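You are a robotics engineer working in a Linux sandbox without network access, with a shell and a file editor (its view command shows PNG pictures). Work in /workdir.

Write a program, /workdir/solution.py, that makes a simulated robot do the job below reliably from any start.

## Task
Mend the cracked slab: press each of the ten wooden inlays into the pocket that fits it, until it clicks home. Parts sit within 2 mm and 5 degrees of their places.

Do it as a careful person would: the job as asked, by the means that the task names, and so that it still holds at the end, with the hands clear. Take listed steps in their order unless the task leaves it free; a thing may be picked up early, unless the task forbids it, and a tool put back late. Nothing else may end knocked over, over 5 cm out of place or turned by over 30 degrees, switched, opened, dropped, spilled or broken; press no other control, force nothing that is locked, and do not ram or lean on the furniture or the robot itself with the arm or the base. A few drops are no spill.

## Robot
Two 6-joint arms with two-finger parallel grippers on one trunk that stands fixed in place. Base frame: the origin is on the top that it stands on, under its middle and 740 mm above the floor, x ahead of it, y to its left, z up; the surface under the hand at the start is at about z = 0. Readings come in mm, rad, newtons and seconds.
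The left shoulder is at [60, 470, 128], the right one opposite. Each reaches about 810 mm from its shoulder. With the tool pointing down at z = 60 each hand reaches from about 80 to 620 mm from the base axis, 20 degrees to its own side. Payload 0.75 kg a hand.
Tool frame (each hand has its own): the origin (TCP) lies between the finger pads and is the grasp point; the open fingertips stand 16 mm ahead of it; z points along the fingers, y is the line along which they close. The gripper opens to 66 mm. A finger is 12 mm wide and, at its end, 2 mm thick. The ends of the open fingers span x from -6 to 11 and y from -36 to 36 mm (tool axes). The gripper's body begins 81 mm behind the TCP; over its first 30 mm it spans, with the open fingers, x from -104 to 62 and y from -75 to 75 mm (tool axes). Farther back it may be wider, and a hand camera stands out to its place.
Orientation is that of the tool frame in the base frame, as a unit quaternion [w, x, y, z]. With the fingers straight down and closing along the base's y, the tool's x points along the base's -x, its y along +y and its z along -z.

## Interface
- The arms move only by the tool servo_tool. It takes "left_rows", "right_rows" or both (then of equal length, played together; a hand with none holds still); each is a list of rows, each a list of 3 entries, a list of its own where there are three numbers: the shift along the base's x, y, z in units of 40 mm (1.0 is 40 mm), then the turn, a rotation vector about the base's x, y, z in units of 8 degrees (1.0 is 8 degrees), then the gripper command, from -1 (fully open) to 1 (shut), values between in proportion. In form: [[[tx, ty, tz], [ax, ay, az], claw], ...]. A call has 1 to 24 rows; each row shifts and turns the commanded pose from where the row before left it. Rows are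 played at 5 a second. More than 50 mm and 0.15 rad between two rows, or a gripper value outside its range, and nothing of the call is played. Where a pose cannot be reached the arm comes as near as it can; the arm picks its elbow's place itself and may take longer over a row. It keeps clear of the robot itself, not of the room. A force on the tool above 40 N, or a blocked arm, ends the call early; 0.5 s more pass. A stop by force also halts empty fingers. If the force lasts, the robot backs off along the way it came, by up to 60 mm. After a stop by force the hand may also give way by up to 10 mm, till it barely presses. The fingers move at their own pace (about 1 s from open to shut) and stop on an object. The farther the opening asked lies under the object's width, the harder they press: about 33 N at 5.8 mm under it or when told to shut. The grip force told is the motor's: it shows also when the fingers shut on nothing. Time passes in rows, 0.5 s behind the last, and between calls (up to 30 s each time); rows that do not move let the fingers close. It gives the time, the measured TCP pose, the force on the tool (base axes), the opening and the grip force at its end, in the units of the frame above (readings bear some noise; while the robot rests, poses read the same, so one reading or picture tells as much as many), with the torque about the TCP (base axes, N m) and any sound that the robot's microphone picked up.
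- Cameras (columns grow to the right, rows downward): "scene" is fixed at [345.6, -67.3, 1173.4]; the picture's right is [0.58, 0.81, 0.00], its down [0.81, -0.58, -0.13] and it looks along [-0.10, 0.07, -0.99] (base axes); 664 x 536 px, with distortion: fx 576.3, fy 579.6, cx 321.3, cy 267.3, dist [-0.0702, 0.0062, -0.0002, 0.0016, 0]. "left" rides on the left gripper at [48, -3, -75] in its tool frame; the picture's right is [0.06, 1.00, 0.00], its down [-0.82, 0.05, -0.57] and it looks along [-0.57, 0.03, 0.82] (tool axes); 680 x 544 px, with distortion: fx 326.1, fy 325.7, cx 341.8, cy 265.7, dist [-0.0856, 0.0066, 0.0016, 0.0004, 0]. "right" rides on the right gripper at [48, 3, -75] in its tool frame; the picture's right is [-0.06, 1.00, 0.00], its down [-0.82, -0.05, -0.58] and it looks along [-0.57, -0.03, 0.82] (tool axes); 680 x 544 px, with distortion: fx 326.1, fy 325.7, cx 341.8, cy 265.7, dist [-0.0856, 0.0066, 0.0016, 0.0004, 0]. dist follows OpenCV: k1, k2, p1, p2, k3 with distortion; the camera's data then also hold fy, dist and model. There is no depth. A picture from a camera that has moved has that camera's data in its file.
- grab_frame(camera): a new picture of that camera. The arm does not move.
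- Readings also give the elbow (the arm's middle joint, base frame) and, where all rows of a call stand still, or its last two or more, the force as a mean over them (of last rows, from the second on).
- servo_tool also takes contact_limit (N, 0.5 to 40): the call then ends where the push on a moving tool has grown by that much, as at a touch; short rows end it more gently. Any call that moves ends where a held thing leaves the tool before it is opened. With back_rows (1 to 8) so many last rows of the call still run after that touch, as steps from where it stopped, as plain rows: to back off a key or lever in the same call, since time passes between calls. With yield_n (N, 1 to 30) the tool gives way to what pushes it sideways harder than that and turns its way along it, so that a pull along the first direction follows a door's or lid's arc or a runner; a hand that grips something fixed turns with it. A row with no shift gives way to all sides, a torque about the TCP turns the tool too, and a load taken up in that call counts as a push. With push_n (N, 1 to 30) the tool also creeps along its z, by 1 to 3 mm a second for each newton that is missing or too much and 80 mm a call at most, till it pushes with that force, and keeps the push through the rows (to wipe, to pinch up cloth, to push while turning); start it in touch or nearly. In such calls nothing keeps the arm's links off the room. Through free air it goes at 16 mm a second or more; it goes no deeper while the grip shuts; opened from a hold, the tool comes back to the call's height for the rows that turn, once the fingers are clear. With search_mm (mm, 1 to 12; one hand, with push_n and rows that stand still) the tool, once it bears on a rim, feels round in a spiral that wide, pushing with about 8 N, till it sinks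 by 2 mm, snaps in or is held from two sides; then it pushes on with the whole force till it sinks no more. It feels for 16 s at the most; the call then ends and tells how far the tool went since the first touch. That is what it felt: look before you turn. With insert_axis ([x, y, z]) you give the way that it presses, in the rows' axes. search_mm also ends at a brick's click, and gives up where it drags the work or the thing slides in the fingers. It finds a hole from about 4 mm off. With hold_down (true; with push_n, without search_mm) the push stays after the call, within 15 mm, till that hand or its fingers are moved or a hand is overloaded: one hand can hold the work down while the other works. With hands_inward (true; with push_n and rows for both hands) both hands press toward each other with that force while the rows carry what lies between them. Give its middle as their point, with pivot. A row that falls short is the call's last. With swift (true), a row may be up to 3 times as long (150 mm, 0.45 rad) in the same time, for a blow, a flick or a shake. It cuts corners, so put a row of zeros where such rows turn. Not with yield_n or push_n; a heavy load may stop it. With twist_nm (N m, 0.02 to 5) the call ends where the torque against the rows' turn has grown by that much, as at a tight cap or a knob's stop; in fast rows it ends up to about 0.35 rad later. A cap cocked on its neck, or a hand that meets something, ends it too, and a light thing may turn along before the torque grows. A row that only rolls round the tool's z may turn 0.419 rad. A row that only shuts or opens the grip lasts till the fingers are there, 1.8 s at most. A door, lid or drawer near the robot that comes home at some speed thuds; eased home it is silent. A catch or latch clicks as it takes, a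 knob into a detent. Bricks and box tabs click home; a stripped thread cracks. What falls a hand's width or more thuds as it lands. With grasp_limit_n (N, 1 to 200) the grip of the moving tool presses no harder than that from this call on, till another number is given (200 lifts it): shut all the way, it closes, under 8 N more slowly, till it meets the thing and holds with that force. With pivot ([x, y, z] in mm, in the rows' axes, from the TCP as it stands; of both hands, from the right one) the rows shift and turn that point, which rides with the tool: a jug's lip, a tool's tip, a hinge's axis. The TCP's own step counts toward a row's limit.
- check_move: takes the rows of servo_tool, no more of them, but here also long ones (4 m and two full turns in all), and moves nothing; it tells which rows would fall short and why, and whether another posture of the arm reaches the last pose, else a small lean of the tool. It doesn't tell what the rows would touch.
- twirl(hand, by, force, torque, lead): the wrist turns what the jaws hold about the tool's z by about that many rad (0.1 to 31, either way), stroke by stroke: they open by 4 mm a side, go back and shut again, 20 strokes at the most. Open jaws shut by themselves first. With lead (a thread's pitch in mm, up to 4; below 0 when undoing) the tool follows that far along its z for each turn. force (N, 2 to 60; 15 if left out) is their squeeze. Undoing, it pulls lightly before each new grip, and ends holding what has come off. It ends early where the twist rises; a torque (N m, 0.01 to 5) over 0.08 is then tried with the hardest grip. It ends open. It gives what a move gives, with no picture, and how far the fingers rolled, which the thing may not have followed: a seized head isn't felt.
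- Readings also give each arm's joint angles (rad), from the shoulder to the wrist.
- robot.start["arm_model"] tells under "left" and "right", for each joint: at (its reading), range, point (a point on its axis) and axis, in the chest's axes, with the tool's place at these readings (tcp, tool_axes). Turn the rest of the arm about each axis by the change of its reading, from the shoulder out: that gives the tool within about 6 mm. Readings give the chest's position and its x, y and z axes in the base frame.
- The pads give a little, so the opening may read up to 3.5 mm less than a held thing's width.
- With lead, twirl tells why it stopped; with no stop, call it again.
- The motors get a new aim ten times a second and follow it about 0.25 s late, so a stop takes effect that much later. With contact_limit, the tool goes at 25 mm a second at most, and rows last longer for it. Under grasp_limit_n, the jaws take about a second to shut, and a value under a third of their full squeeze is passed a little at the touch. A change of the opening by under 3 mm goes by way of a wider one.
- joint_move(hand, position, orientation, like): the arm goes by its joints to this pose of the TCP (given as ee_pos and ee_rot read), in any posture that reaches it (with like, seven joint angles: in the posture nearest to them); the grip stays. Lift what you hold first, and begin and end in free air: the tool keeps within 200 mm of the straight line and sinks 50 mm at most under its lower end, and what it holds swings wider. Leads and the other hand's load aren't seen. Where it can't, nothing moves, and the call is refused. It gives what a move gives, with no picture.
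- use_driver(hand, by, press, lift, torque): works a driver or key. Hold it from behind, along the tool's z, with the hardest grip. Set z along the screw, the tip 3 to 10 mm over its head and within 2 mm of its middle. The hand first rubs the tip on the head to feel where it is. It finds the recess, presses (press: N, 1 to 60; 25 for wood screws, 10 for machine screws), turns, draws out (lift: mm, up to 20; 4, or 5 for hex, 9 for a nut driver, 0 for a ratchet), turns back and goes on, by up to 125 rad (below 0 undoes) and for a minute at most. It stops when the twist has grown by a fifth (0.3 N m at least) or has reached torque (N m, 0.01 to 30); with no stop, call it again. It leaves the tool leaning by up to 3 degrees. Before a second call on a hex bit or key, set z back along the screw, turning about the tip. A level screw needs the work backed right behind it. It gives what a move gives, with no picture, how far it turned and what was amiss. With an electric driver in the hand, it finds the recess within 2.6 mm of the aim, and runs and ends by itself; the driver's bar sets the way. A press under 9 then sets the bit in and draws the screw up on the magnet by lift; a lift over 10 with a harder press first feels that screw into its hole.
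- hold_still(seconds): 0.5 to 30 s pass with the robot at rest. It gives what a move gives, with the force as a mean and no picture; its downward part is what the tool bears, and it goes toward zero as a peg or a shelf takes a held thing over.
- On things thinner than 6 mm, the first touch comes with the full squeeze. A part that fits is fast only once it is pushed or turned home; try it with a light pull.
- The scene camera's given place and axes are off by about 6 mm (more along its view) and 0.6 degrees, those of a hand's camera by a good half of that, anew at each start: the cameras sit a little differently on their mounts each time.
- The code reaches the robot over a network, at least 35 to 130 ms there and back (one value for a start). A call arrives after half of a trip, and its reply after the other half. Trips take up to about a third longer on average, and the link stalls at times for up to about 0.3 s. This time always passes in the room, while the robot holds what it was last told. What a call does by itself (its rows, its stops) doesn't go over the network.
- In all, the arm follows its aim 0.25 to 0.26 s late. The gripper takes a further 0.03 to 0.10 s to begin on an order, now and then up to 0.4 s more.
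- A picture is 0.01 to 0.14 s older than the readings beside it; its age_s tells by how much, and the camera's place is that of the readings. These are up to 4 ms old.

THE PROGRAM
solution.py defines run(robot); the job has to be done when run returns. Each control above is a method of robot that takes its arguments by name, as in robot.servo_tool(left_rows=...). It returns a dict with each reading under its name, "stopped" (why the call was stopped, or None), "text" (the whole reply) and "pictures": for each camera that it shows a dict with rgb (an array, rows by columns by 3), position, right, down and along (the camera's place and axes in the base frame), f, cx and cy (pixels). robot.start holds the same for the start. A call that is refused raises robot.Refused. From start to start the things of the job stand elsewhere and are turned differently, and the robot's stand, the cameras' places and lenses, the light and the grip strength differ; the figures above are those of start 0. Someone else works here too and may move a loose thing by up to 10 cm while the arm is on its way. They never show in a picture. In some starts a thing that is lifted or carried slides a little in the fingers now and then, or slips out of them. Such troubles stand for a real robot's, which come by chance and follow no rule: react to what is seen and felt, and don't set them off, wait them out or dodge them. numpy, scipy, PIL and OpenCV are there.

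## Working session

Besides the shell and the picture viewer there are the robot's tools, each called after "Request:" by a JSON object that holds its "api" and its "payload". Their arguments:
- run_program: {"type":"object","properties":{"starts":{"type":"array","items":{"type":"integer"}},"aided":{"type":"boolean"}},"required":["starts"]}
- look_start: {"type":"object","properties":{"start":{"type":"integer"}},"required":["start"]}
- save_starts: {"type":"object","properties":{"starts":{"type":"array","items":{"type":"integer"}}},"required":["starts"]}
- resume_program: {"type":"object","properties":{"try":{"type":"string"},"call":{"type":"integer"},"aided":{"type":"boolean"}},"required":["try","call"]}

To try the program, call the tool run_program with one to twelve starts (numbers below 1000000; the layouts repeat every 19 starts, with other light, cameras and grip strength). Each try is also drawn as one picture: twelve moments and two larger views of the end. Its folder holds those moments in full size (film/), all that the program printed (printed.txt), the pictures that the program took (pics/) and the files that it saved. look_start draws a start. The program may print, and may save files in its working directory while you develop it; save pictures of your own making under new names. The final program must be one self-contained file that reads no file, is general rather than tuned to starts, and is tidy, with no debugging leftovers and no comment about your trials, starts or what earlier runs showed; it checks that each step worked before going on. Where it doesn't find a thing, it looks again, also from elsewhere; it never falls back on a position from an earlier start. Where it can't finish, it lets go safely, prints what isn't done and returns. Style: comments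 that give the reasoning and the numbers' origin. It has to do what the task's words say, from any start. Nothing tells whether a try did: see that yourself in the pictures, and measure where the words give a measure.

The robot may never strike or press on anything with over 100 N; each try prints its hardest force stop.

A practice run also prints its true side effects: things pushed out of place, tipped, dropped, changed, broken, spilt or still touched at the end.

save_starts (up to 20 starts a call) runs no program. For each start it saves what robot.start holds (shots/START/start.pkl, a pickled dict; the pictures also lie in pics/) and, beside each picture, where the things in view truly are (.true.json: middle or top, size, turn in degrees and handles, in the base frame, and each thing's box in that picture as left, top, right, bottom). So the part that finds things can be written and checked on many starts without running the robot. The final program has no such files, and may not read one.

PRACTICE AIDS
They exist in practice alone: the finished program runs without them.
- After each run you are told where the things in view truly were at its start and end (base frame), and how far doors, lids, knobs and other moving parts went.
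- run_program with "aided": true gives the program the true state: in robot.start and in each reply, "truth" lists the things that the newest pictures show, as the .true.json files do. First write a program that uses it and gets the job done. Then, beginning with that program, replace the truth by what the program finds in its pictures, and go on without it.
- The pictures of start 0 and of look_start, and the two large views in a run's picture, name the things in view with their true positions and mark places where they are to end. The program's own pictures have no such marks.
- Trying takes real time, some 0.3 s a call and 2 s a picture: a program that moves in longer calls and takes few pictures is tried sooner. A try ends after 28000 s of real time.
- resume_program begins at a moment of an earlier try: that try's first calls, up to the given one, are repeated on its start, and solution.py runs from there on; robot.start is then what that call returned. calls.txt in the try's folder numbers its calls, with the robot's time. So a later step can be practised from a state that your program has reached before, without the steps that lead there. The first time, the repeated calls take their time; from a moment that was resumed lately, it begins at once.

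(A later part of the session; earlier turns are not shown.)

Request:
{"api": "run_program", "payload": {"starts": [3], "aided": true}}

```text
start 3: the program ran to its end; ended at 70 s after 33 calls; force stops 0; side effects: none; picture: runs/008_start3/film.png
truly, at the start (base frame, mm): butterfly inlay middle [226.0, -440.0, 11.0], turned -122.0 degrees; butterfly inlay middle [258.0, 470.0, 11.0], turned -106.0 degrees; butterfly inlay middle [201.0, 293.0, 11.0], turned 168.0 degrees; butterfly inlay middle [425.0, -355.0, 11.0], turned 74.0 degrees; butterfly inlay middle [374.0, 328.0, 11.0], turned -83.0 degrees; butterfly inlay middle [501.0, -114.0, 11.0], turned -95.0 degrees; butterfly inlay middle [506.0, 88.0, 11.0], turned 13.0 degrees; round inlay middle [107.0, 166.0, 11.0], turned 13.0 degrees; round inlay middle [117.0, -237.0, 11.0], turned 174.0 degrees; round inlay middle [345.0, -449.0, 11.0], turned 54.0 degrees; cracked slab middle [318.0, 0.0, 15.0], turned -90.0 degrees
truly, at the end (base frame, mm): butterfly inlay middle [226.0, -440.0, 11.0], turned -122.0 degrees; butterfly inlay middle [258.0, 470.0, 11.0], turned -106.0 degrees; butterfly inlay middle [201.0, 293.0, 11.0], turned 168.0 degrees; butterfly inlay middle [313.0, 19.0, 30.0], turned 90.0 degrees; butterfly inlay middle [374.0, 328.0, 11.0], turned -83.0 degrees; butterfly inlay middle [501.0, -114.0, 11.0], turned -95.0 degrees; butterfly inlay middle [506.0, 88.0, 11.0], turned 13.0 degrees; round inlay middle [107.0, 166.0, 11.0], turned 13.0 degrees; round inlay middle [345.0, -449.0, 11.0], turned 54.0 degrees; cracked slab middle [316.0, -5.0, 15.0], turned -90.0 degrees
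 F [-2.1, -1.6, 0.1] w 13.7 32.8 None []
    #19 36.8 right 2 {} [426.8, -359.8, 26.8] F [-1.5, -0.1, 0.9] w 13.7 33.3 None []
gripped 0.5069444444444444 73 [  0.18  -1.78 -26.46  -0.46   1.62   2.5 ]
    #21 38.0 right 3 {} [426.6, -365.4, 80.9] F [0.8, 1.1, -3.9] w 13.7 33.3 None []
held 1.0 115 [-3.45 -0.31 10.43  0.32  1.06 -2.44] [0.06 0.11 0.11 0.28 0.22 0.22]
    #23 41.3 right 13 {} [322.0, 18.1, 92.7] F [-5.8, -11.8, -2.3] w 13.7 33.0 None []
over 0.9911504424778761 112 0.905982905982906 530 rel [-0.71 -5.56 39.44 -0.35 -0.06 -0.34] model [ 0.37 -4.33 39.67 -0.42 -0.11 -0.07] held [-3.44 -0.27 10.5   0.43  0.97 -2.19]
    #25 45.6 right 17 {} [321.3, 17.4, 53.4] F [-2.8, -5.6, -1.9] w 13.7 33.5 None []
over 1.0 109 0.8073654390934845 285 rel [-1.24 -6.04  0.22 -0.77 -0.39 -0.86] model [-0.46 -5.    0.49 -0.82 -0.4  -0.65] held [-3.33 -0.18 10.36  0.54  1.43 -1.49]
    #27 49.8 right 17 {} [320.6, 19.4, 53.2] F [1.5, 4.5, 1.8] w 13.7 33.1 None []
over 1.0 106 0.8115942028985508 280 rel [-1.87 -3.69  0.64 -0.02 -0.5  -0.48] model [-1.2  -3.1   0.84 -0.07 -0.49 -0.27] held [-3.24 -0.14 10.34  0.45  1.91 -1.12]
    #29 67.4 right 2 {'push_n': 15, 'search_mm': 4} [322.0, 15.6, 51.4] F [-5.8, -11.5, 8.0] w 12.2 33.3 None ['the right tool went since the first touch: [1.1, -4.0, -1.2]']
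clock: 67.4
left_ee_pos: [298.5, 400.1, 253.0]
left_ee_rot: [-0.003, 0.0, 1.0, -0.007]
left_wrist_force: [0.1, 0.0, 0.5]
left_mean force: [0.6, -0.38, 0.07]
left_torque: [0.03, -0.02, 0.03]
left_gripper_width: 65.9
left_grasp_force: 0.0
left_joint angles: [0.274, -0.363, 0.0, 1.855, 0.014, 1.649, 0.274]
left_elbow: [10.9, 484.1, 429.9]
right_ee_pos: [322.0, 15.6, 51.4]
right_ee_rot: [0.038, -0.02, 0.998, -0.034]
right_wrist_force: [-5.8, -11.5, 8.0]
right_mean force: [0.51, 0.75, 9.64]
right_torque: [0.01, 0.0, -0.1]
right_gripper_width: 12.2
right_grasp_force: 33.3
right_joint angles: [1.112, 0.815, 0.0, 0.89, -0.098, 1.463, 1.082]
right_elbow: [175.1, -238.0, 290.0]
right joints allow a turn about the tool's z of: [1.92, -4.014]
the right tool went since the first touch: [1.1, -4.0, -1.2]
chest position: [0.0, 0.1, 127.9]
chest axes: [[1.0, 0.0, 0.0001], [0.0, 1.0, 0.0], [-0.0001, 0.0, 1.0]]
in 1.0 102 0.3411764705882353 116 rel [-0.23 -7.   -2.12  1.81 -1.4  -2.4 ] model [-1.73 -6.78 -0.02  0.15 -0.44 -2.71]
    #31 68.7 right 1 {} [321.8, 14.9, 43.0] F [-3.6, -6.6, 0.8] w 30.2 0.1 None []
    #32 69.9 right 3 {} [318.4, 8.3, 62.8] F [0.2, 1.4, -2.8] w 30.2 0.0 None []
```

```bash
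cd /workdir; ls; wc -l *.py; cat vis.py
```

```text
__pycache__
arm.py
ba.py
ba2.pkl
ba2.py
cal1.py
cal2.py
cal3.pkl
dev.py
devlog.py
fing.py
ortho.npy
pics
plot.py
runs
shots
solution.py
start0
t1.py
tr.py
tr2.py
v
vis.py
xs.npy
  184 arm.py
   73 ba.py
   70 ba2.py
   22 cal1.py
   23 cal2.py
   57 dev.py
   26 devlog.py
   49 fing.py
    9 plot.py
   49 solution.py
   27 t1.py
   10 tr.py
   35 tr2.py
  487 vis.py
 1121 total
import itertools
from dataclasses import dataclass

import cv2
import numpy as np
from scipy.interpolate import CubicSpline
from scipy.spatial import ConvexHull
from scipy.spatial.transform import Rotation

# ---------------------------------------------------------------------------
# Rigid poses: 4 x 4 matrices, mm and rad
# ---------------------------------------------------------------------------
DEG = np.pi / 180


def pose(shift=(0, 0, 0), turn=(0, 0, 0)):
    T = np.eye(4)
    T[:3, :3] = Rotation.from_rotvec(np.array(turn, float)).as_matrix()
    T[:3, 3] = shift
    return T


def inv(T):
    out = np.eye(4)
    out[:3, :3] = T[:3, :3].T
    out[:3, 3] = -T[:3, :3].T @ T[:3, 3]
    return out


def apply(T, points):
    return np.asarray(points, float) @ T[:3, :3].T + T[:3, 3]


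def turn_of(T):
    return Rotation.from_matrix(T[:3, :3]).as_rotvec()


def six(T):
    """Shift and rotation vector of a pose, as one vector."""
    return np.r_[T[:3, 3], turn_of(T)]


def unit(v):
    return v / (np.linalg.norm(v, axis=-1, keepdims=True) + 1e-12)


# ---------------------------------------------------------------------------
# The drawing of the work, measured in rectified hand-camera pictures
# ---------------------------------------------------------------------------
INLAY_HEIGHT = 22.0
CHAMFER = 1.0
FOOT = 1.0
SLAB_TOP = 30.0
SLAB_HALF_LENGTH = 220.0
POCKET_DEPTH = 12.0
PLAY = 0.3            # between an inlay and its pocket, on each side


@dataclass(frozen=True)
class Kind:
    """An inlay's shape, and its pocket's middle on the slab (x across, y along)."""
    name: str
    length: float
    width: float
    waist: float      # 0 for a round inlay
    pocket: tuple

    @property
    def round(self):
        return self.waist == 0

    def outline(self, grow=0.0):
        """Corners of the outline, anticlockwise, with the length along x."""
        if self.round:
            a = np.arange(40) * np.pi / 20
            return (self.width / 2 + grow) * np.c_[np.cos(a), np.sin(a)]
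        slope = (self.width - self.waist) / self.length
        side = grow * np.hypot(1, slope)
        x, y, w = self.length / 2 + grow, self.width / 2 + side + slope * grow, self.waist / 2 + side
        return np.array([[x, y], [0, w], [-x, y], [-x, -y], [0, -w], [x, -y]])


KINDS = [
    Kind("butterfly 40", 40, 19.2, 7.9, (1.3, -128.0)),
    Kind("butterfly 56", 56, 20.2, 8.3, (2.1, -80.0)),
    Kind("butterfly 72", 72, 30.2, 12.5, (11.5, -28.0)),
    Kind("butterfly 48", 48, 24.2, 9.9, (-3.9, 23.85)),
    Kind("butterfly 80", 80, 23.3, 9.6, (-4.7, 75.75)),
    Kind("butterfly 64", 64, 27.3, 11.2, (-12.1, 129.7)),
    Kind("butterfly 88", 88, 31.3, 12.8, (3.9, 184.7)),
    Kind("round 22", 22, 22, 0, (-40.7, -175.95)),
    Kind("round 30", 30, 30, 0, (41.1, -181.95)),
    Kind("round 16", 16, 16, 0, (63.1, 21.8)),
]

# Borders of the pale sapwood bands (x at even steps from y = -220 to 220), with
# the way towards the pale side, and those of the blue crack (y = -156 to 220).
BAND_BORDERS = [
    (1, [-93.8, -96.1, -97.6, -97.8, -96.1, -93.8, -91.6, -90.5, -90.0, -89.8, -88.7,
         -86.9, -85.6, -85.8, -87.6, -90.3, -92.6, -93.7, -93.7, -94.3, -95.1]),
    (-1, [86.9, 87.7, 88.1, 88.2, 89.5, 91.6, 94.3, 96.0, 96.1, 94.8, 93.0,
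          91.8, 91.2, 90.9, 90.0, 87.8, 85.5, 83.8, 83.9, 85.6, 87.6]),
]
BAND_WIDTH = 10.0
CRACK_BORDERS = [
    (1, [-5.9, -1.5, 0.5, 0.3, -0.1, 0.8, 4.2, 7.8, 10.2, 9.2, 4.5, -0.6, -6.2,
         -7.6, -7.4, -7.2, -6.9, -10.4, -12.6, -14.5, -13.1, -7.4, -2.9, 3.1, 3.7, 2.8]),
    (-1, [-3.8, 0.5, 2.4, 2.3, 1.8, 3.2, 6.1, 10.5, 12.8, 11.9, 8.1, 1.8, -1.9,
          -4.4, -3.8, -2.2, -3.5, -4.9, -8.7, -9.7, -7.4, -3.3, 4.2, 7.5, 10.1, 9.1]),
]

# Mixes of red, green and blue that grow across an edge.
REDDER = (1.0, 0.0, 0.0)
BRIGHTER = (0.4, 0.4, 0.2)
BLUER = (-0.7, 0.0, 0.7)
GREENER = (-0.8, 0.8, 0.0)
ANY_CHANGE = (0.0, 0.0, 0.0)


@dataclass
class Edges:
    """Points on a thing's edges, in its own frame."""
    at: np.ndarray
    along: np.ndarray
    across: np.ndarray    # towards the side where the colour mix is greater
    mix: np.ndarray
    blur: np.ndarray      # how unsure the edge's place is, in pixels

    @staticmethod
    def make(at, along, across, mix, blur=0.3):
        at = np.asarray(at, float)
        wide = [np.broadcast_to(np.asarray(v, float), at.shape) for v in (along, across, mix)]
        return Edges(at, *wide, np.full(len(at), blur))

    @staticmethod
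    def line(a, b, across, mix, step=2.0, margin=1.5, blur=0.3):
        a, b = np.asarray(a, float), np.asarray(b, float)
        length = np.linalg.norm(b - a)
        s = np.linspace(margin, length - margin, max(2, int((length - 2 * margin) / step) + 1))
        return Edges.make(a + s[:, None] * unit(b - a), unit(b - a), across, mix, blur)

    @staticmethod
    def join(parts):
        return Edges(*(np.concatenate(column) for column in zip(*(vars(p).values() for p in parts))))

    def pick(self, which):
        return Edges(*(column[which] for column in vars(self).values()))

    def moved(self, T):
        R = T[:3, :3].T
        return Edges(apply(T, self.at), self.along @ R, self.across @ R, self.mix, self.blur)


def lifted(xy, z):
    return np.c_[xy, np.full(len(xy), float(z))]


def rim(kind, grow, z, mix, step=2.0, blur=0.3):
    """The outline of an inlay or pocket at one height; 'across' points outward."""
    if kind.round:
        radius = kind.width / 2 + grow
        a = np.linspace(0, 2 * np.pi, int(2 * np.pi * radius / min(step, 1.5)), endpoint=False)
        out = lifted(np.c_[np.cos(a), np.sin(a)], 0)
        return Edges.make(radius * out + (0, 0, z), np.cross((0, 0, 1), out), out, mix, blur)
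    corners = lifted(kind.outline(grow), z)
    return Edges.join([Edges.line(a, b, unit(np.cross(b - a, (0, 0, 1))), mix, step, blur=blur)
                       for a, b in zip(corners, np.roll(corners, -1, 0))])


def curve(knots, y0, y1, y, side, mix, blur):
    spline = CubicSpline(np.linspace(y0, y1, len(knots)), knots)
    along = unit(lifted(np.c_[spline(y, 1), np.ones(len(y))], 0))
    return Edges.make(lifted(np.c_[spline(y), y], 0), along, side * np.cross(along, (0, 0, 1)), mix, blur)


def slab_edges(eye, filled=()):
    """Lines on the slab's top, which is the plane z = 0 of the slab's frame."""
    parts = [rim(k, PLAY, 0, REDDER).moved(pose((*k.pocket, 0))) for k in KINDS if k not in filled]
    y = np.arange(-215, 216, 4.0)
    for side, knots in BAND_BORDERS:
        parts.append(curve(knots, -220, 220, y, side, REDDER, 0.5))
        parts.append(curve(np.add(knots, side * BAND_WIDTH), -220, 220, y, -side, BRIGHTER, 1.5))
    y = np.array([v for v in np.arange(-150, 218, 2.5)
                  if all(abs(v - k.pocket[1]) > k.waist / 2 + 3 for k in KINDS if not k.round)])
    parts += [curve(knots, -156, 220, y, side, BLUER, 0.4) for side, knots in CRACK_BORDERS]
    for side in (-1, 1):
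        # From beyond the end, its sawn face shows, and the green begins at its foot.
        end = side * SLAB_HALF_LENGTH
        z = 0 if side * eye[1] < SLAB_HALF_LENGTH else -SLAB_TOP
        parts.append(Edges.line((-82, end, z), (76, end, z), (0, side, 0), GREENER, 3.0, blur=0.5))
    return Edges.join(parts)


# ---------------------------------------------------------------------------
# Pictures, and fitting a thing's edges to them
# ---------------------------------------------------------------------------
class View:
    def __init__(self, picture):
        self.rgb = np.asarray(picture["rgb"]).astype(np.float32)
        self.focal = np.array([picture["f"], picture.get("fy", picture["f"])], float)
        self.middle = np.array([picture["cx"], picture["cy"]], float)
        self.dist = np.asarray(picture.get("dist", np.zeros(5)), float)
        self.told = np.eye(4)     # the camera's pose as the robot reckons it
        self.told[:3, :3] = Rotation.from_matrix(
            np.array([picture[axis] for axis in ("right", "down", "along")]).T).as_matrix()
        self.told[:3, 3] = picture["position"]
        self.blocked = np.zeros(self.rgb.shape[:2], np.uint8)

    def project(self, points):
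        """Pixels of points given in the camera's frame."""
        k1, k2, p1, p2, k3 = self.dist
        z = np.maximum(points[..., 2], 1.0)
        x, y = points[..., 0] / z, points[..., 1] / z
        r2 = np.minimum(x * x + y * y, 3.5)    # the lens model holds no farther out
        k = 1 + r2 * (k1 + r2 * (k2 + r2 * k3))
        return np.stack([x * k + 2 * p1 * x * y + p2 * (r2 + 2 * x * x),
                         y * k + 2 * p2 * x * y + p1 * (r2 + 2 * y * y)], -1) * self.focal + self.middle

    def rays(self, pixels):
        seen = (np.asarray(pixels, float) - self.middle) / self.focal
        ray = np.concatenate([seen, np.ones_like(seen[..., :1])], -1)
        for _ in range(12):
            ray[..., :2] += seen - (self.project(ray) - self.middle) / self.focal
        return ray

    def on_plane(self, camera, pixels, z):
        """Where the rays through these pixels meet a level plane."""
        rays = self.rays(pixels) @ camera[:3, :3].T
        return camera[:3, 3] + rays * (z - camera[2, 3]) / np.minimum(rays[..., 2:], -1e-3)

    def shows(self, pixels, blocked=None, border=5):
        h, w = self.blocked.shape
        u, v = np.moveaxis(np.rint(np.clip(pixels, -1, 9999)).astype(int), -1, 0)
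        inside = (u >= border) & (u < w - border) & (v >= border) & (v < h - border)
        mask = self.blocked if blocked is None else blocked
        return inside & (mask[np.clip(v, 0, h - 1), np.clip(u, 0, w - 1)] == 0)

    def cover(self, solids, margin=0):
        """Mask of the pixels that convex solids (corners in the camera's frame) take up."""
        mask = np.zeros_like(self.blocked)
        for corners in solids:
            flat = (corners[:, :2] / np.maximum(corners[:, 2:], 1.0)).astype(np.float32)
            hull = cv2.convexHull(flat)[:, 0]
            t = np.linspace(0, 1, 8, endpoint=False)[:, None]
            border = np.concatenate([a + t * (b - a) for a, b in zip(hull, np.roll(hull, -1, 0))])
            pixels = np.clip(self.project(lifted(border, 1)), -3000, 3000)
            cv2.fillPoly(mask, [np.rint(pixels * 8).astype(np.int32)], 1, shift=3)
        if margin:
            mask = cv2.dilate(mask, cv2.getStructuringElement(cv2.MORPH_ELLIPSE, (2 * margin + 1,) * 2))
        return mask

    def trace(self, edges, T):
        """Pixels of the edge points, and the picture's direction across each edge."""
        pixels = self.project(apply(T, edges.at))
        along = unit(self.project(apply(T, edges.at + 0.1 * edges.along)) - pixels)
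        normal = along[:, ::-1] * (1, -1)
        side = self.project(apply(T, edges.at + 0.1 * edges.across)) - pixels
        return pixels, normal * np.where((side * normal).sum(1) < 0, -1, 1)[:, None]

    def seek(self, pixels, normal, mix, reach):
        """Distance along each normal to the edge that shows there, and its contrast."""
        s = np.arange(-reach - 1.5, reach + 1.6, 0.5)
        t = np.arange(-2, 3.0)
        grid = (pixels[:, None, None] + s[None, :, None, None] * normal[:, None, None]
                + t[None, None, :, None] * (normal[:, ::-1] * (1, -1))[:, None, None])
        grid = grid.reshape(len(pixels), -1, 2).astype(np.float32)
        profile = cv2.remap(self.rgb, grid, None, cv2.INTER_CUBIC, borderMode=cv2.BORDER_REPLICATE)
        profile = profile.reshape(len(pixels), len(s), len(t), 3).mean(2)
        step = profile[:, 4:] - profile[:, :-4]
        slope = np.where(mix.any(1)[:, None], (step * mix[:, None]).sum(2),
                         np.linalg.norm(step, axis=2) / 1.5)
        s = s[3:-3]
        before, here, after = slope[:, :-2], slope[:, 1:-1], slope[:, 2:]
        # Of the peaks, a strong one near the expected place wins.
        merit = np.where((here >= before) & (here > after), here, 0) / (1 + (s / reach) ** 2)
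        i, k = np.arange(len(pixels)), merit.argmax(1)
        a, b, c = before[i, k], here[i, k], after[i, k]
        shift = np.clip(0.25 * (a - c) / np.minimum(a - 2 * b + c, -1e-6), -0.25, 0.25)
        return s[k] + shift, np.where(merit[i, k] > 0, b, 0)


@dataclass
class Fit:
    T: np.ndarray         # the thing's pose in the camera's frame
    share: float          # of the edge points in view, those that lie on an edge
    count: int            # the number of these
    cov: np.ndarray       # of a shift and turn in the thing's own frame


def carried(T):
    """Takes a small shift and turn, given in a frame T, to the frame that T is given in."""
    R = T[:3, :3]
    out = np.zeros((6, 6))
    out[:3, :3] = out[3:, 3:] = R
    out[:3, 3:] = np.cross(T[:3, 3], R.T).T
    return out


def spread(mm, degrees):
    """Covariance of a shift and a turn with these standard deviations."""
    return np.diag(np.r_[np.broadcast_to(mm, 3), np.broadcast_to(degrees, 3) * DEG] ** 2)


def fit_edges(view, edges_at, T, prior, prior_cov, reaches=(6, 4, 2.5, 1.5, 1.5), blocked=None):
    """Move a thing from the pose T until its edges lie on those in the picture.

    The prior pose (with its covariance in the thing's frame) decides what the
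    edges leave open.
    """
    prior_info = np.linalg.inv(prior_cov)
    result = Fit(T, 0.0, 0, prior_cov)
    for reach in reaches:
        edges = edges_at(T)
        edges = edges.pick(view.shows(view.project(apply(T, edges.at)), blocked))
        if len(edges.at) < 8:
            return Fit(T, 0.0, 0, prior_cov)
        pixels, normal = view.trace(edges, T)
        distance, contrast = view.seek(pixels, normal, edges.mix, reach)
        found = pixels + distance[:, None] * normal
        trust = np.clip((contrast - 2.5) / 8, 0, 1)    # grain alone reaches about 3 levels

        def miss(T):
            return ((found - view.project(apply(T, edges.at))) * normal).sum(1)

        for _ in range(3):
            r = miss(T)
            J = np.array([(r - miss(T @ pose(d[:3], d[3:]))) / d.sum()
                          for d in np.diag([1e-2] * 3 + [1e-4] * 3)]).T
            # Neighbouring points share their errors, so each counts as a third.
            scale = np.maximum(edges.blur * 1.5, reach / 4)
            weight = trust / (1 + (r / scale) ** 2) / edges.blur ** 2 / 3
            info = J.T @ (J * weight[:, None]) + prior_info
            step = np.linalg.solve(info, J.T @ (weight * r) + prior_info @ six(inv(T) @ prior))
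            T = T @ pose(step[:3], step[3:])
        good = (np.abs(miss(T)) < 0.5 + edges.blur) & (trust > 0.1)
        result = Fit(T, float(good.mean()), int(good.sum()), np.linalg.inv(info))
    return result


def best_guesses(view, edges, guesses, blur, keep, blocked=None):
    """Of many poses, those that lay the edges along steps of the right colour."""
    smooth = cv2.GaussianBlur(view.rgb, (0, 0), blur)
    gx, gy = (cv2.Sobel(smooth, cv2.CV_32F, *d, ksize=3) * blur / 8 for d in ((1, 0), (0, 1)))
    h, w = view.blocked.shape
    guesses = np.asarray(guesses)
    scores = []
    for T in np.array_split(guesses, len(guesses) // 300 + 1):
        R, shift = T[:, :3, :3].transpose(0, 2, 1), T[:, None, :3, 3]
        points = edges.at @ R + shift
        pixels = view.project(points)
        normal = unit(view.project(points + edges.along @ R) - pixels)[..., ::-1] * (1, -1)
        side = ((view.project(points + edges.across @ R) - pixels) * normal).sum(-1, keepdims=True)
        normal *= np.sign(side)
        u = np.clip(np.rint(pixels[..., 0]), 0, w - 1).astype(int)
        v = np.clip(np.rint(pixels[..., 1]), 0, h - 1).astype(int)
        across = gx[v, u] * normal[..., :1] + gy[v, u] * normal[..., 1:]
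        along = gx[v, u] * normal[..., 1:] - gy[v, u] * normal[..., :1]
        signed = edges.mix.any(1)
        a = np.where(signed, (across * edges.mix).sum(-1), np.linalg.norm(across, axis=-1))
        b = np.where(signed, np.abs((along * edges.mix).sum(-1)), np.linalg.norm(along, axis=-1))
        scores.append((view.shows(pixels, blocked) * (a - b) / (np.hypot(a, b) + 4)).sum(1))
    return guesses[np.argsort(-np.concatenate(scores))[:keep]]


# ---------------------------------------------------------------------------
# The fingers, as the hand's camera sees them
# ---------------------------------------------------------------------------
TIP = np.array([2.8, 0.0, 16.0])    # the middle between the fingertips, in the tool's frame


def finger_edges(opening):
    """Each finger's three straight borders, fitted to pictures at two openings."""
    parts = []
    for side in (-1, 1):
        def at(x, out, z):
            return x, side * (opening / 2 + out), z
        parts += [Edges.line(at(7.65, 2.4, 16), at(15.9, 18.9, -24), (0, 0, 1), BRIGHTER, 2.5),
                  Edges.line(at(7.65, 0, 16), at(-2.1, 0, 16), (0, -side, 0), BRIGHTER, 0.7, 2.0),
                  Edges.line(at(-2.1, 0, 16), at(-20.5, 5.1, -34), (0, -side, 0), BRIGHTER, 3.0, 2.5)]
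    return Edges.join(parts)


def finger_solids(opening):
    """Convex hulls round the fingers and their roots, in the tool's frame."""
    blade = [(7.65, 0, 16), (7.65, 2.4, 16), (-2.1, 0, 16), (-2.1, 2.4, 16),
             (22.5, 32, -56), (22.5, 4, -56), (-32, 8.3, -65), (-32, 35, -65)]
    root = [(x, y, z) for x, z in ((24, -40), (31, -52), (31, -72), (-32, -72)) for y in (5, 45)]
    return [(np.array(solid) + (0, opening / 2, 0)) * (1, side, 1)
            for solid in (blade, root) for side in (-1, 1)]


def find_mount(view, nominal, opening):
    """The camera's true pose on the hand, from where the fingers show."""
    edges = finger_edges(opening)
    shifts = itertools.product(np.arange(-12, 12.1, 2), repeat=3)
    guesses = best_guesses(view, edges, [inv(nominal) @ pose(s) for s in shifts], 3, 3)
    at_camera = carried(pose(nominal[:3, 3]))
    cov = at_camera @ spread(3.5, 0.3) @ at_camera.T
    return max((fit_edges(view, lambda _: edges, T, inv(nominal), cov, (10, 6, 3, 1.5)) for T in guesses),
               key=lambda fit: fit.count)


def find_slab(view, camera, mm, degrees, filled=(), search=0):
    """Fit the slab, given the camera's likely pose in the slab's frame and how sure that is."""
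    prior = inv(camera)
    cov = carried(camera) @ spread(mm, degrees) @ carried(camera).T
    edges = slab_edges(camera[:3, 3], filled)
    guesses = [prior]
    if search:
        steps = np.arange(-search, search + 0.1, 1.2) * DEG
        rolls = np.arange(-search, search + 0.1, 3.0) * DEG if search > 3 else [0]
        heights = (-12, 0, 12) if search > 3 else (0,)
        guesses = [inv(pose((0, 0, z)) @ camera @ pose(turn=turn))
                   for z in heights for turn in itertools.product(steps, steps, rolls)]
        guesses = best_guesses(view, edges.pick(slice(None, None, 4)), guesses, 3, 4)
    return max((fit_edges(view, lambda _: edges, T, prior, cov, (10, 6, 4, 2.5, 1.5, 1.5)) for T in guesses),
               key=lambda fit: fit.count)


# ---------------------------------------------------------------------------
# Inlays: the frame lies in the middle of the underside, x along the length
# ---------------------------------------------------------------------------
class Shape:
    """An inlay as a prism with chamfered ends, and those of its edges that an eye sees."""

    def __init__(self, kind):
        self.kind = kind
        levels = [(-FOOT, 0), (0, FOOT), (0, INLAY_HEIGHT - CHAMFER), (-CHAMFER, INLAY_HEIGHT)]
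        rings = np.array([lifted(kind.outline(grow), z) for grow, z in levels])
        ahead = np.roll(rings, -1, 1)
        n = rings.shape[1]
        up = np.tile((0, 0, 1.0), (1, n, 1))
        faces = np.concatenate([-up, unit(np.cross(ahead - rings, np.roll(rings, -1, 0) - rings))[:3], up])
        parts, sides = [], []

        def add(a, b, face, other):
            step, margin = (1.0, 0.45 * np.linalg.norm(b - a)) if np.linalg.norm(b - a) < 3 else (1.2, 1.2)
            parts.append(Edges.line(a, b, face + other, GREENER, step, margin))
            sides.append(np.tile([face, other], (len(parts[-1].at), 1, 1)))

        for i in range(n):
            for level in range(4):
                add(rings[level, i], ahead[level, i], faces[level, i], faces[level + 1, i])
            if kind.round or rings[1, i, 0] != 0:
                add(rings[1, i], rings[2, i], faces[2, i - 1], faces[2, i])
        self.edges, self.faces = Edges.join(parts), np.concatenate(sides)
        self.is_shoulder = np.isclose(self.edges.at[:, 2], INLAY_HEIGHT - CHAMFER)
        corners = rings.reshape(-1, 3)
        self.solids = [corners] if kind.round else [corners[side * corners[:, 0] >= 0] for side in (-1, 1)]
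        self.walls = [ConvexHull(solid).equations for solid in self.solids]

    def seen_from(self, eye, mix=GREENER, creases=True):
        sight = eye - self.edges.at
        facing = np.einsum("nfk,nk->nf", self.faces, sight) > 0
        border = facing[:, 0] != facing[:, 1]
        # Where a side shows below the top, the chamfer between them is one broad step.
        crease = facing.all(1) & self.is_shoulder & creases
        edges = Edges(self.edges.at + crease[:, None] * 0.3 * (np.array([0, 0, 1]) - self.faces[:, 0]),
                      self.edges.along, self.edges.across,
                      np.where(border[:, None], mix, ANY_CHANGE), np.where(border, 0.35, 1.2))
        hidden = np.zeros(len(sight), bool)
        if not self.kind.round:    # one wing may hide the other
            for walls in self.walls:
                depth = edges.at @ walls[:, :3].T + walls[:, 3] + 0.35
                rate = sight @ walls[:, :3].T
                t = -depth / np.where(np.abs(rate) < 1e-9, 1e-9, rate)
                enter = np.where(rate < 0, t, 0).max(1)
                hidden |= np.maximum(enter, 0) < np.where(rate >= 0, t, 1).min(1)
        return edges.pick((border | crease) & ~hidden)

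    def cover(self, view, T, margin=0):
        return view.cover([apply(T, solid) for solid in self.solids], margin)


SHAPES = {kind: Shape(kind) for kind in KINDS}


def fit_inlay(view, kind, prior, cov, guesses=None, mix=GREENER, blocked=None):
    """Fit an inlay near the prior pose (camera frame), from the best of some guesses."""
    def edges_at(T):
        return SHAPES[kind].seen_from(inv(T)[:3, 3], mix)

    starts = [prior]
    if guesses is not None:
        starts = best_guesses(view, edges_at(prior).pick(slice(None, None, 2)), guesses, 2.5, 3, blocked)
    return max((fit_edges(view, edges_at, T, prior, cov, (8, 5, 3, 2, 1.5), blocked) for T in starts),
               key=lambda fit: fit.count)
```

```bash
cd /workdir; cat arm.py; cat devlog.py; cat solution.py; cat fing.py | head -60
```

```text
from vis import *

# ---------------------------------------------------------------------------
# One arm: its kinematics, the error of its readings, and its moves
# ---------------------------------------------------------------------------
JOINTS = [0, 1, 3, 4, 5, 6]    # the third entry of the readings is no joint
OPEN = 66.0
DOWN = pose(turn=(0, np.pi, 0))    # fingers down, closing along y
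# How far a joint's aim may stray before friction lets it follow, from slow sweeps.
DEAD_BAND = np.array([6, 12, -9, 4, 5, 6]) / 1000


def pose_from(position, quaternion):
    w, x, y, z = quaternion
    return pose(position, Rotation.from_quat([x, y, z, w]).as_rotvec())


def shifted(T, shift):
    return pose(shift) @ T


def between(A, B, share):
    """The pose that far on the straight way from A to B."""
    T = pose(turn=share * turn_of(B @ inv(A))) @ A
    T[:3, 3] = A[:3, 3] + share * (B[:3, 3] - A[:3, 3])
    return T


def gap(A, B):
    """Shift and turn, in the base's axes, that take pose B to pose A."""
    return np.r_[A[:3, 3] - B[:3, 3], turn_of(A @ inv(B))]


class Chain:
    def __init__(self, start, side):
        model = start["arm_model"][side]
        chest = pose(start["chest position"])
        self.at = np.array(model["at"])[JOINTS]
        self.range = np.array(model["range"])[JOINTS]
        self.points = apply(chest, np.array(model["point"])[JOINTS])
        self.axes = unit(np.array(model["axis"], float)[JOINTS])
        self.tool = chest @ pose(model["tcp"], Rotation.from_matrix(np.array(model["tool_axes"]).T).as_rotvec())

    def forward(self, q):
        """The tool's pose at these joint angles, and its Jacobian."""
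        turns = Rotation.from_rotvec(self.axes * (q - self.at)[:, None]).as_matrix()
        T, points, axes = np.eye(4), [], []
        for R, point, axis in zip(turns, self.points, self.axes):
            points.append(apply(T, point))
            axes.append(T[:3, :3] @ axis)
            step = np.eye(4)
            step[:3, :3], step[:3, 3] = R, point - R @ point
            T = T @ step
        T = T @ self.tool
        return T, np.vstack([np.cross(axes, T[:3, 3] - np.array(points)).T, np.array(axes).T])

    def inverse(self, goal, q):
        """Joint angles near q that reach the goal, or None."""
        q = np.array(q, float)
        for _ in range(40):
            T, J = self.forward(q)
            step = np.linalg.solve(J + 1e-9 * np.eye(6), gap(goal, T))
            q += step * min(1, 0.4 / max(np.abs(step).max(), 1e-9))
            if np.abs(step).max() < 1e-5:
                return q
        return None


class Arm:
    # The readings' error: six joint offsets, a shift and turn in the base's axes and
    # a shift and turn in the tool's. This fits the slab's pictures to 0.3 mm, 0.1 degrees.
    ERROR_SPREAD = np.r_[np.array([2, 1, 1, 3.5, 2, 3]) * DEG, [6] * 3, [0.7 * DEG] * 3, [1.5] * 3, [0.5 * DEG] * 3]

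    def __init__(self, robot, side):
        self.robot, self.side = robot, side
        self.sign = 1 if side == "left" else -1
        self.chain = Chain(robot.start, side)
        self.take(robot.start)
        self.aim = self.read
        self.grip = OPEN
        self.nominal_mount = inv(self.read) @ View(robot.start["pictures"][side]).told
        self.mount = self.nominal_mount
        self.error = np.zeros(18)
        self.sightings = []

    def take(self, reply):
        side = self.side
        self.reply = reply
        self.read = pose_from(reply[side + "_ee_pos"], reply[side + "_ee_rot"])
        self.q = np.array(reply[side + "_joint angles"])[JOINTS]
        self.opening = reply[side + "_gripper_width"]
        self.force = np.array(reply[side + "_wrist_force"])

    # -- where the tool truly is

    def corrected(self, read, q, error=None):
        e = self.error if error is None else error
        T = self.chain.forward(q + e[:6])[0] @ inv(self.chain.forward(q)[0]) @ read @ pose(e[12:15], e[15:])
        T[:3, :3] = pose(turn=e[9:12])[:3, :3] @ T[:3, :3]
        return shifted(T, e[6:9])

    @property
    def tool(self):
        return self.corrected(self.read, self.q)

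    def learn(self, sighting, tool):
        """Refit the readings' error with one more true pose of the tool."""
        self.sightings.append((*sighting, tool))
        noise = np.r_[[0.4] * 3, [0.12 * DEG] * 3]

        def misses(e):
            return np.concatenate([gap(self.corrected(read, q, e), seen) / noise
                                   for read, q, seen in self.sightings])

        e = self.error
        for _ in range(3):
            r = misses(e)
            J = np.array([(misses(e + d) - r) * 1e3 for d in np.diag(self.ERROR_SPREAD) * 1e-3]).T
            weight = np.repeat(1 / (1 + (r.reshape(-1, 6) ** 2).mean(1) / 9), 6)
            step = np.linalg.solve(J.T @ (J * weight[:, None]) + np.eye(18),
                                   -J.T @ (weight * r) - e / self.ERROR_SPREAD)
            e = e + step * self.ERROR_SPREAD
        self.error = e

    def joints_for(self, tool):
        """Joint readings at which the tool truly has this pose; None if there are none."""
        e = self.error
        T = shifted(tool, -e[6:9])
        T[:3, :3] = pose(turn=-e[9:12])[:3, :3] @ T[:3, :3]
        T = T @ inv(pose(e[12:15], e[15:]))
        out = T[:2, 3] - self.chain.points[0, :2]
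        bearing = -self.sign * np.arctan2(out[1], out[0])
        seed = np.array([bearing, 0.2, 1.5, 0, 1.4, bearing])
        seed[5] += turn_of(inv(self.chain.forward(seed)[0]) @ T)[2] * self.roll_sense
        q = self.chain.inverse(T, seed)
        if q is None:
            return None
        q = q - e[:6]
        q[5] = (q[5] + np.pi) % (2 * np.pi) - np.pi
        return q

    @property
    def roll_sense(self):
        return np.sign(self.chain.axes[5] @ self.chain.tool[:3, 2])

    # -- moves

    def play(self, aims, grip=None, **options):
        """Send the aim through these poses (in the readings' frame), a row each."""
        if grip is not None:
            self.grip = grip
        claw = float(np.clip(1 - 2 * self.grip / OPEN, -1, 1))
        for first in range(0, len(aims), 24):
            rows = []
            for aim in aims[first:first + 24]:
                step = gap(aim, self.aim)
                rows.append([(step[:3] / 40).tolist(), (step[3:] / (8 * DEG)).tolist(), claw])
                self.aim = aim
            self.take(self.robot.servo_tool(**{self.side + "_rows": rows}, **options))
            if self.reply["stopped"]:
                break
        return self.reply

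    def go(self, tool, grip=None, speed=35.0, shake=False, **options):
        q = self.joints_for(tool)
        goal = self.chain.forward(q)[0]
        q0 = self.chain.inverse(self.aim, self.q)
        roll = q[5] - q0[5]
        # The wrist's roll is taken out of the straight way, so that it never passes its stop.
        unrolled = goal @ pose(turn=(0, 0, -roll * self.roll_sense))
        way = gap(unrolled, self.aim)
        n = int(max(np.linalg.norm(way[:3]) / speed, (np.linalg.norm(way[3:]) + abs(roll)) / 0.14)) + 1
        aims = [between(self.aim, unrolled, s) @ pose(turn=(0, 0, s * roll * self.roll_sense))
                for s in np.arange(1, n + 1) / n]
        if shake:
            aims += [self.chain.forward(q + 2 * (1 - i / 14) * (-1) ** i * DEAD_BAND)[0] for i in range(14)] + [goal]
        return self.play(aims + [goal], grip, **options)

    def look(self):
        view = View(self.robot.grab_frame(camera=self.side)["pictures"][self.side])
        view.blocked = view.cover([apply(inv(self.mount), s) for s in finger_solids(self.opening)], 5)
        view.sighting = (view.told @ inv(self.nominal_mount), self.q)
        view.camera = self.corrected(*view.sighting) @ self.mount
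        return view
import pickle,time,numpy as np
class Spy:
    """logs every call"""
    def __init__(s,robot,verbose=False):
        s.r=robot; s.start=robot.start; s.Refused=robot.Refused; s.log=[]; s.verbose=verbose; s.n=0
    def __getattr__(s,name):
        f=getattr(s.r,name)
        def call(**kw):
            r=f(**kw); s.n+=1
            s.log.append((name,kw,r))
            if s.verbose and name=='servo_tool':
                h='left' if 'left_rows' in kw else 'right'
                extra=[l for l in r['text'].split('\n') if not l.startswith(('left_','right_','clock','chest','left joints','right joints','truth'))]
                print('    #%d'%s.n,r['clock'],h,len(kw[h+'_rows']),{k:v for k,v in kw.items() if 'rows' not in k},r[h+'_ee_pos'],'F',r[h+'_wrist_force'],'w',r[h+'_gripper_width'],r[h+'_grasp_force'],r['stopped'],extra)
            return r
        return call
    def save(s): pickle.dump((s.start,s.log),open('log.pkl','wb'))
def draw(v,*things,name=None,zoom=1):
    import cv2
    from vis import apply
    im=cv2.resize(v.rgb[...,::-1].astype('u1'),None,fx=zoom,fy=zoom,interpolation=cv2.INTER_CUBIC)
    for (T,e),c in zip(things,[(0,0,255),(255,255,0),(0,255,0),(255,0,255)]*3):
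        px=v.project(apply(T,e.at))
        for p in px[v.shows(px)]: cv2.circle(im,(round((p[0]+.5)*zoom-.5),round((p[1]+.5)*zoom-.5)),0 if zoom<2 else 1,c,-1)
    if name: cv2.imwrite(name,im)
    return im
import sys; sys.path.insert(0,'/workdir')
from arm import *
from devlog import *
from fing import mount
np.set_printoptions(precision=2,suppress=True,linewidth=160)
def hand(xyz,yaw=0,tilt=0,roll=0): return pose(xyz,(0,0,yaw*DEG))@pose(turn=(roll*DEG,tilt*DEG,0))@DOWN
def show(T): return np.r_[T[:3,3],turn_of(T)/DEG]
def run(robot):
    robot=Spy(robot,True)
    try: job(robot)
    finally: robot.save()
def job(robot):
    L,A=Arm(robot,'left'),Arm(robot,'right'); S=pose((318,0,30))
    L.go(hand((300,400,250)))
    A.nominal_mount=mount('right')
    A.mount=inv(find_mount(View(robot.start['pictures']['right']),A.nominal_mount,66).T)
    for i,T in enumerate([hand((330,-120,150)),hand((330,-200,140),80),hand((300,-130,130),0,15,15),hand((300,-40,130),170)]):
        A.go(T); v=A.look(); f=find_slab(v,inv(S)@v.camera,10,5,search=9 if i==0 else 3); C=S@inv(f.T)
        print('slab',f.share,f.count,gap(C,v.camera)/[1,1,1,DEG,DEG,DEG]); A.learn(v.sighting,C@inv(A.mount))
    kind=KINDS[1]; I=pose((501,-114,0),(0,0,(-95+90)*DEG))
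    kind=KINDS[3]; I=pose((425,-355,0),(0,0,(74-90)*DEG))
    grasp=lambda I,up: I@pose((0,0,22-8+up))@DOWN@pose(-TIP)
    A.go(shifted(A.tool,(0,0,30))); A.go(grasp(I,120))
    for up in (50,20,0):
        A.go(grasp(I,up),grip=45,shake=up<30); v=A.look(); P=inv(v.camera)@I
        G=[P@pose((x,y,0),(0,0,a*DEG)) for x in range(-9,10,2) for y in range(-9,10,2) for a in (-4,0,4)]
        f=fit_inlay(v,kind,P,spread(5,(1,1,5)),G); I2=v.camera@f.T
        print('inlay',f.share,f.count,show(I2),'tool err',gap(A.tool,grasp(I,up))/[1,1,1,DEG,DEG,DEG])
        draw(v,(f.T,SHAPES[kind].seen_from(inv(f.T)[:3,3])),name=f'look{up}.png',zoom=2)
        I=pose((*I2[:2,3],0),(0,0,turn_of(I2)[2]))
    A.play([A.aim],grip=0); A.play([A.aim]*2)
    v=A.look(); f=fit_inlay(v,kind,f.T,spread(2,3)); print('gripped',f.share,f.count,show(inv(DOWN)@inv(A.mount@f.T)))
    A.go(grasp(I,60)); v=A.look(); f=fit_inlay(v,kind,f.T,spread(2,3)); print('held',f.share,f.count,show(inv(A.mount@f.T)@pose(TIP)@inv(DOWN)),np.sqrt(np.diag(f.cov))/[1,1,1,DEG,DEG,DEG])
    draw(v,(f.T,SHAPES[kind].seen_from(inv(f.T)[:3,3])),name=f'held.png',zoom=2)
    goal=S@pose((*kind.pocket,0))
    for up in (40,8,4):
        held=A.mount@f.T
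        A.go(shifted(goal,(0,0,up))@inv(held),shake=up<30); v=A.look()
        f=fit_inlay(v,kind,f.T,spread(1,1),mix=ANY_CHANGE); vb=v.blocked.copy(); v.blocked|=SHAPES[kind].cover(v,f.T,4)
        g=find_slab(v,inv(S)@v.camera,3,1); v.blocked=vb
        print('over',f.share,f.count,g.share,g.count,'rel',show(inv(pose((*kind.pocket,0)))@inv(g.T)@f.T),'model',show(inv(goal)@v.camera@f.T),'held',show(inv(A.mount@f.T)@pose(TIP)@inv(DOWN)))
        draw(v,(f.T,SHAPES[kind].seen_from(inv(f.T)[:3,3])),(g.T,slab_edges(inv(g.T)[:3,3])),name=f'over{up}.png',zoom=2)
    A.play([A.aim]*2,push_n=15,search_mm=4); print(A.reply['text'])
    v=A.look()
    f=fit_inlay(v,kind,f.T,spread(1,1),mix=ANY_CHANGE); vb=v.blocked.copy(); v.blocked|=SHAPES[kind].cover(v,f.T,4)
    g=find_slab(v,inv(S)@v.camera,3,1); v.blocked=vb
    print('in',f.share,f.count,g.share,g.count,'rel',show(inv(pose((*kind.pocket,0)))@inv(g.T)@f.T),'model',show(inv(goal)@v.camera@f.T))
    draw(v,(f.T,SHAPES[kind].seen_from(inv(f.T)[:3,3])),(g.T,slab_edges(inv(g.T)[:3,3])),name=f'in.png',zoom=2)
    A.play([A.aim],grip=30); A.go(shifted(A.tool,(0,0,50))); A.look()
from vis import *
import pickle
from scipy.optimize import least_squares
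np.set_printoptions(precision=2,suppress=True,linewidth=160)
def mount(h):
    s=1 if h=='left' else -1
    T=np.eye(4); T[:3,:3]=Rotation.from_matrix(np.array([[.06*s,.998,0],[-.817,.049*s,-.575],[-.574,.0345*s,.818]]).T).as_matrix(); T[:3,3]=[48,-2.9*s,-74.9]; return T
def fedges(g,w):
    xa,xb,t,ox,oy,cx,cy,dy=g; out=[]
    for s in(-1,1):
        y=w/2+dy
        out+=[Edges.line((xa,s*(y+t),16),(xa+ox,s*(y+t+oy),-24),(0,0,1),BRIGHTER,1e9),Edges.line((xa,s*y,16),(xb,s*y,16),(0,-s,0),BRIGHTER,1e9,margin=2.5),Edges.line((xb,s*y,16),(xb+cx,s*(y+cy),-34),(0,-s,0),BRIGHTER,1e9,margin=2.5)]
    res=[]
    for e,n in zip(out,(16,8,16)*2):
        res.append(Edges.make(np.linspace(e.at[0],e.at[1],n),e.along[0],e.across[0],BRIGHTER))
    return Edges.join(res)
if __name__=='__main__':
  V=[]
  for s in range(19):
    d=pickle.load(open(f'shots/{s}/start.pkl','rb'))
    for h in('left','right'): V.append((View(d['pictures'][h]),h,d[h+'_gripper_width'],len(V)))
  L=[l for l in pickle.load(open('runs/003_start0/log.pkl','rb'))]
  V.append((View(L[-3]['pictures']['right']),'right',L[-4]['right_gripper_width'],1)); print(V[-1][2])
  v=V[1][0]; T=inv(mount('right'))
  g=np.array([6,-6,1.5,10,12,-17,2,0.]); 
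  M=np.zeros((38,6))
  grid=np.array(list(itertools.product(np.arange(-9,9.1,1.5),repeat=3)))
  for v,h,w,i in V[:38]:
    G=[inv(mount(h))@pose(-d) for d in grid]; b=best_guesses(v,fedges(g,w),G,3,1)[0]; M[i,:3]=(inv(b)-mount(h))[:3,3]
  def cam(h,m): T=mount(h)@pose((0,0,0),m[3:]*DEG); T[:3,3]+=m[:3]; return inv(T)
  for reach in (25,14,8,4,2,2):
    E=[]
    for v,h,w,i in V:
        e=fedges(g,w); px,n=v.trace(e,cam(h,M[i])); d,c=v.seek(px,n,e.mix,reach); E.append((px+d[:,None]*n,n,np.clip(c/15,0,1)))
    def res(z):
        g,M=z[:8],z[8:].reshape(-1,6); ee={w:fedges(g,w).at for w in set(x[2] for x in V)}
        return np.concatenate([((v.project(apply(cam(h,M[i]),ee[w]))-f)*n).sum(1)*c*(3 if w<50 else 1) for (v,h,w,i),(f,n,c) in zip(V,E)]+[(M/[3,3,3,.3,.3,.3]*.3).ravel()])
    z=np.r_[g,M.ravel()]
    for it in range(3):
        r=res(z); Jm=np.array([(res(z+1e-4*e)-r)/1e-4 for e in np.eye(len(z))]).T; w=1/np.sqrt(1+(r/(reach/6))**2); w[-228:]=1
        z=z-np.linalg.lstsq(Jm*w[:,None],r*w,rcond=None)[0]
    g,M=z[:8],z[8:].reshape(-1,6); print(reach,g,np.percentile(np.abs(res(z)[:-228]),[50,90,98]))
  print(M[:10],M.mean(0),M.std(0),np.abs(M).max(0))
  ims=[]
  for v,h,w,i in [V[0],V[7],V[-1]]:
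    im=v.rgb[...,::-1].astype('u1').copy()
    for p in v.project(apply(cam(h,M[i]),fedges(g,w).at)): cv2.circle(im,(round(p[0]),round(p[1])),1,(0,0,255),-1)
    ims.append(im)
  cv2.imwrite('v/a.png',np.hstack(ims))
```

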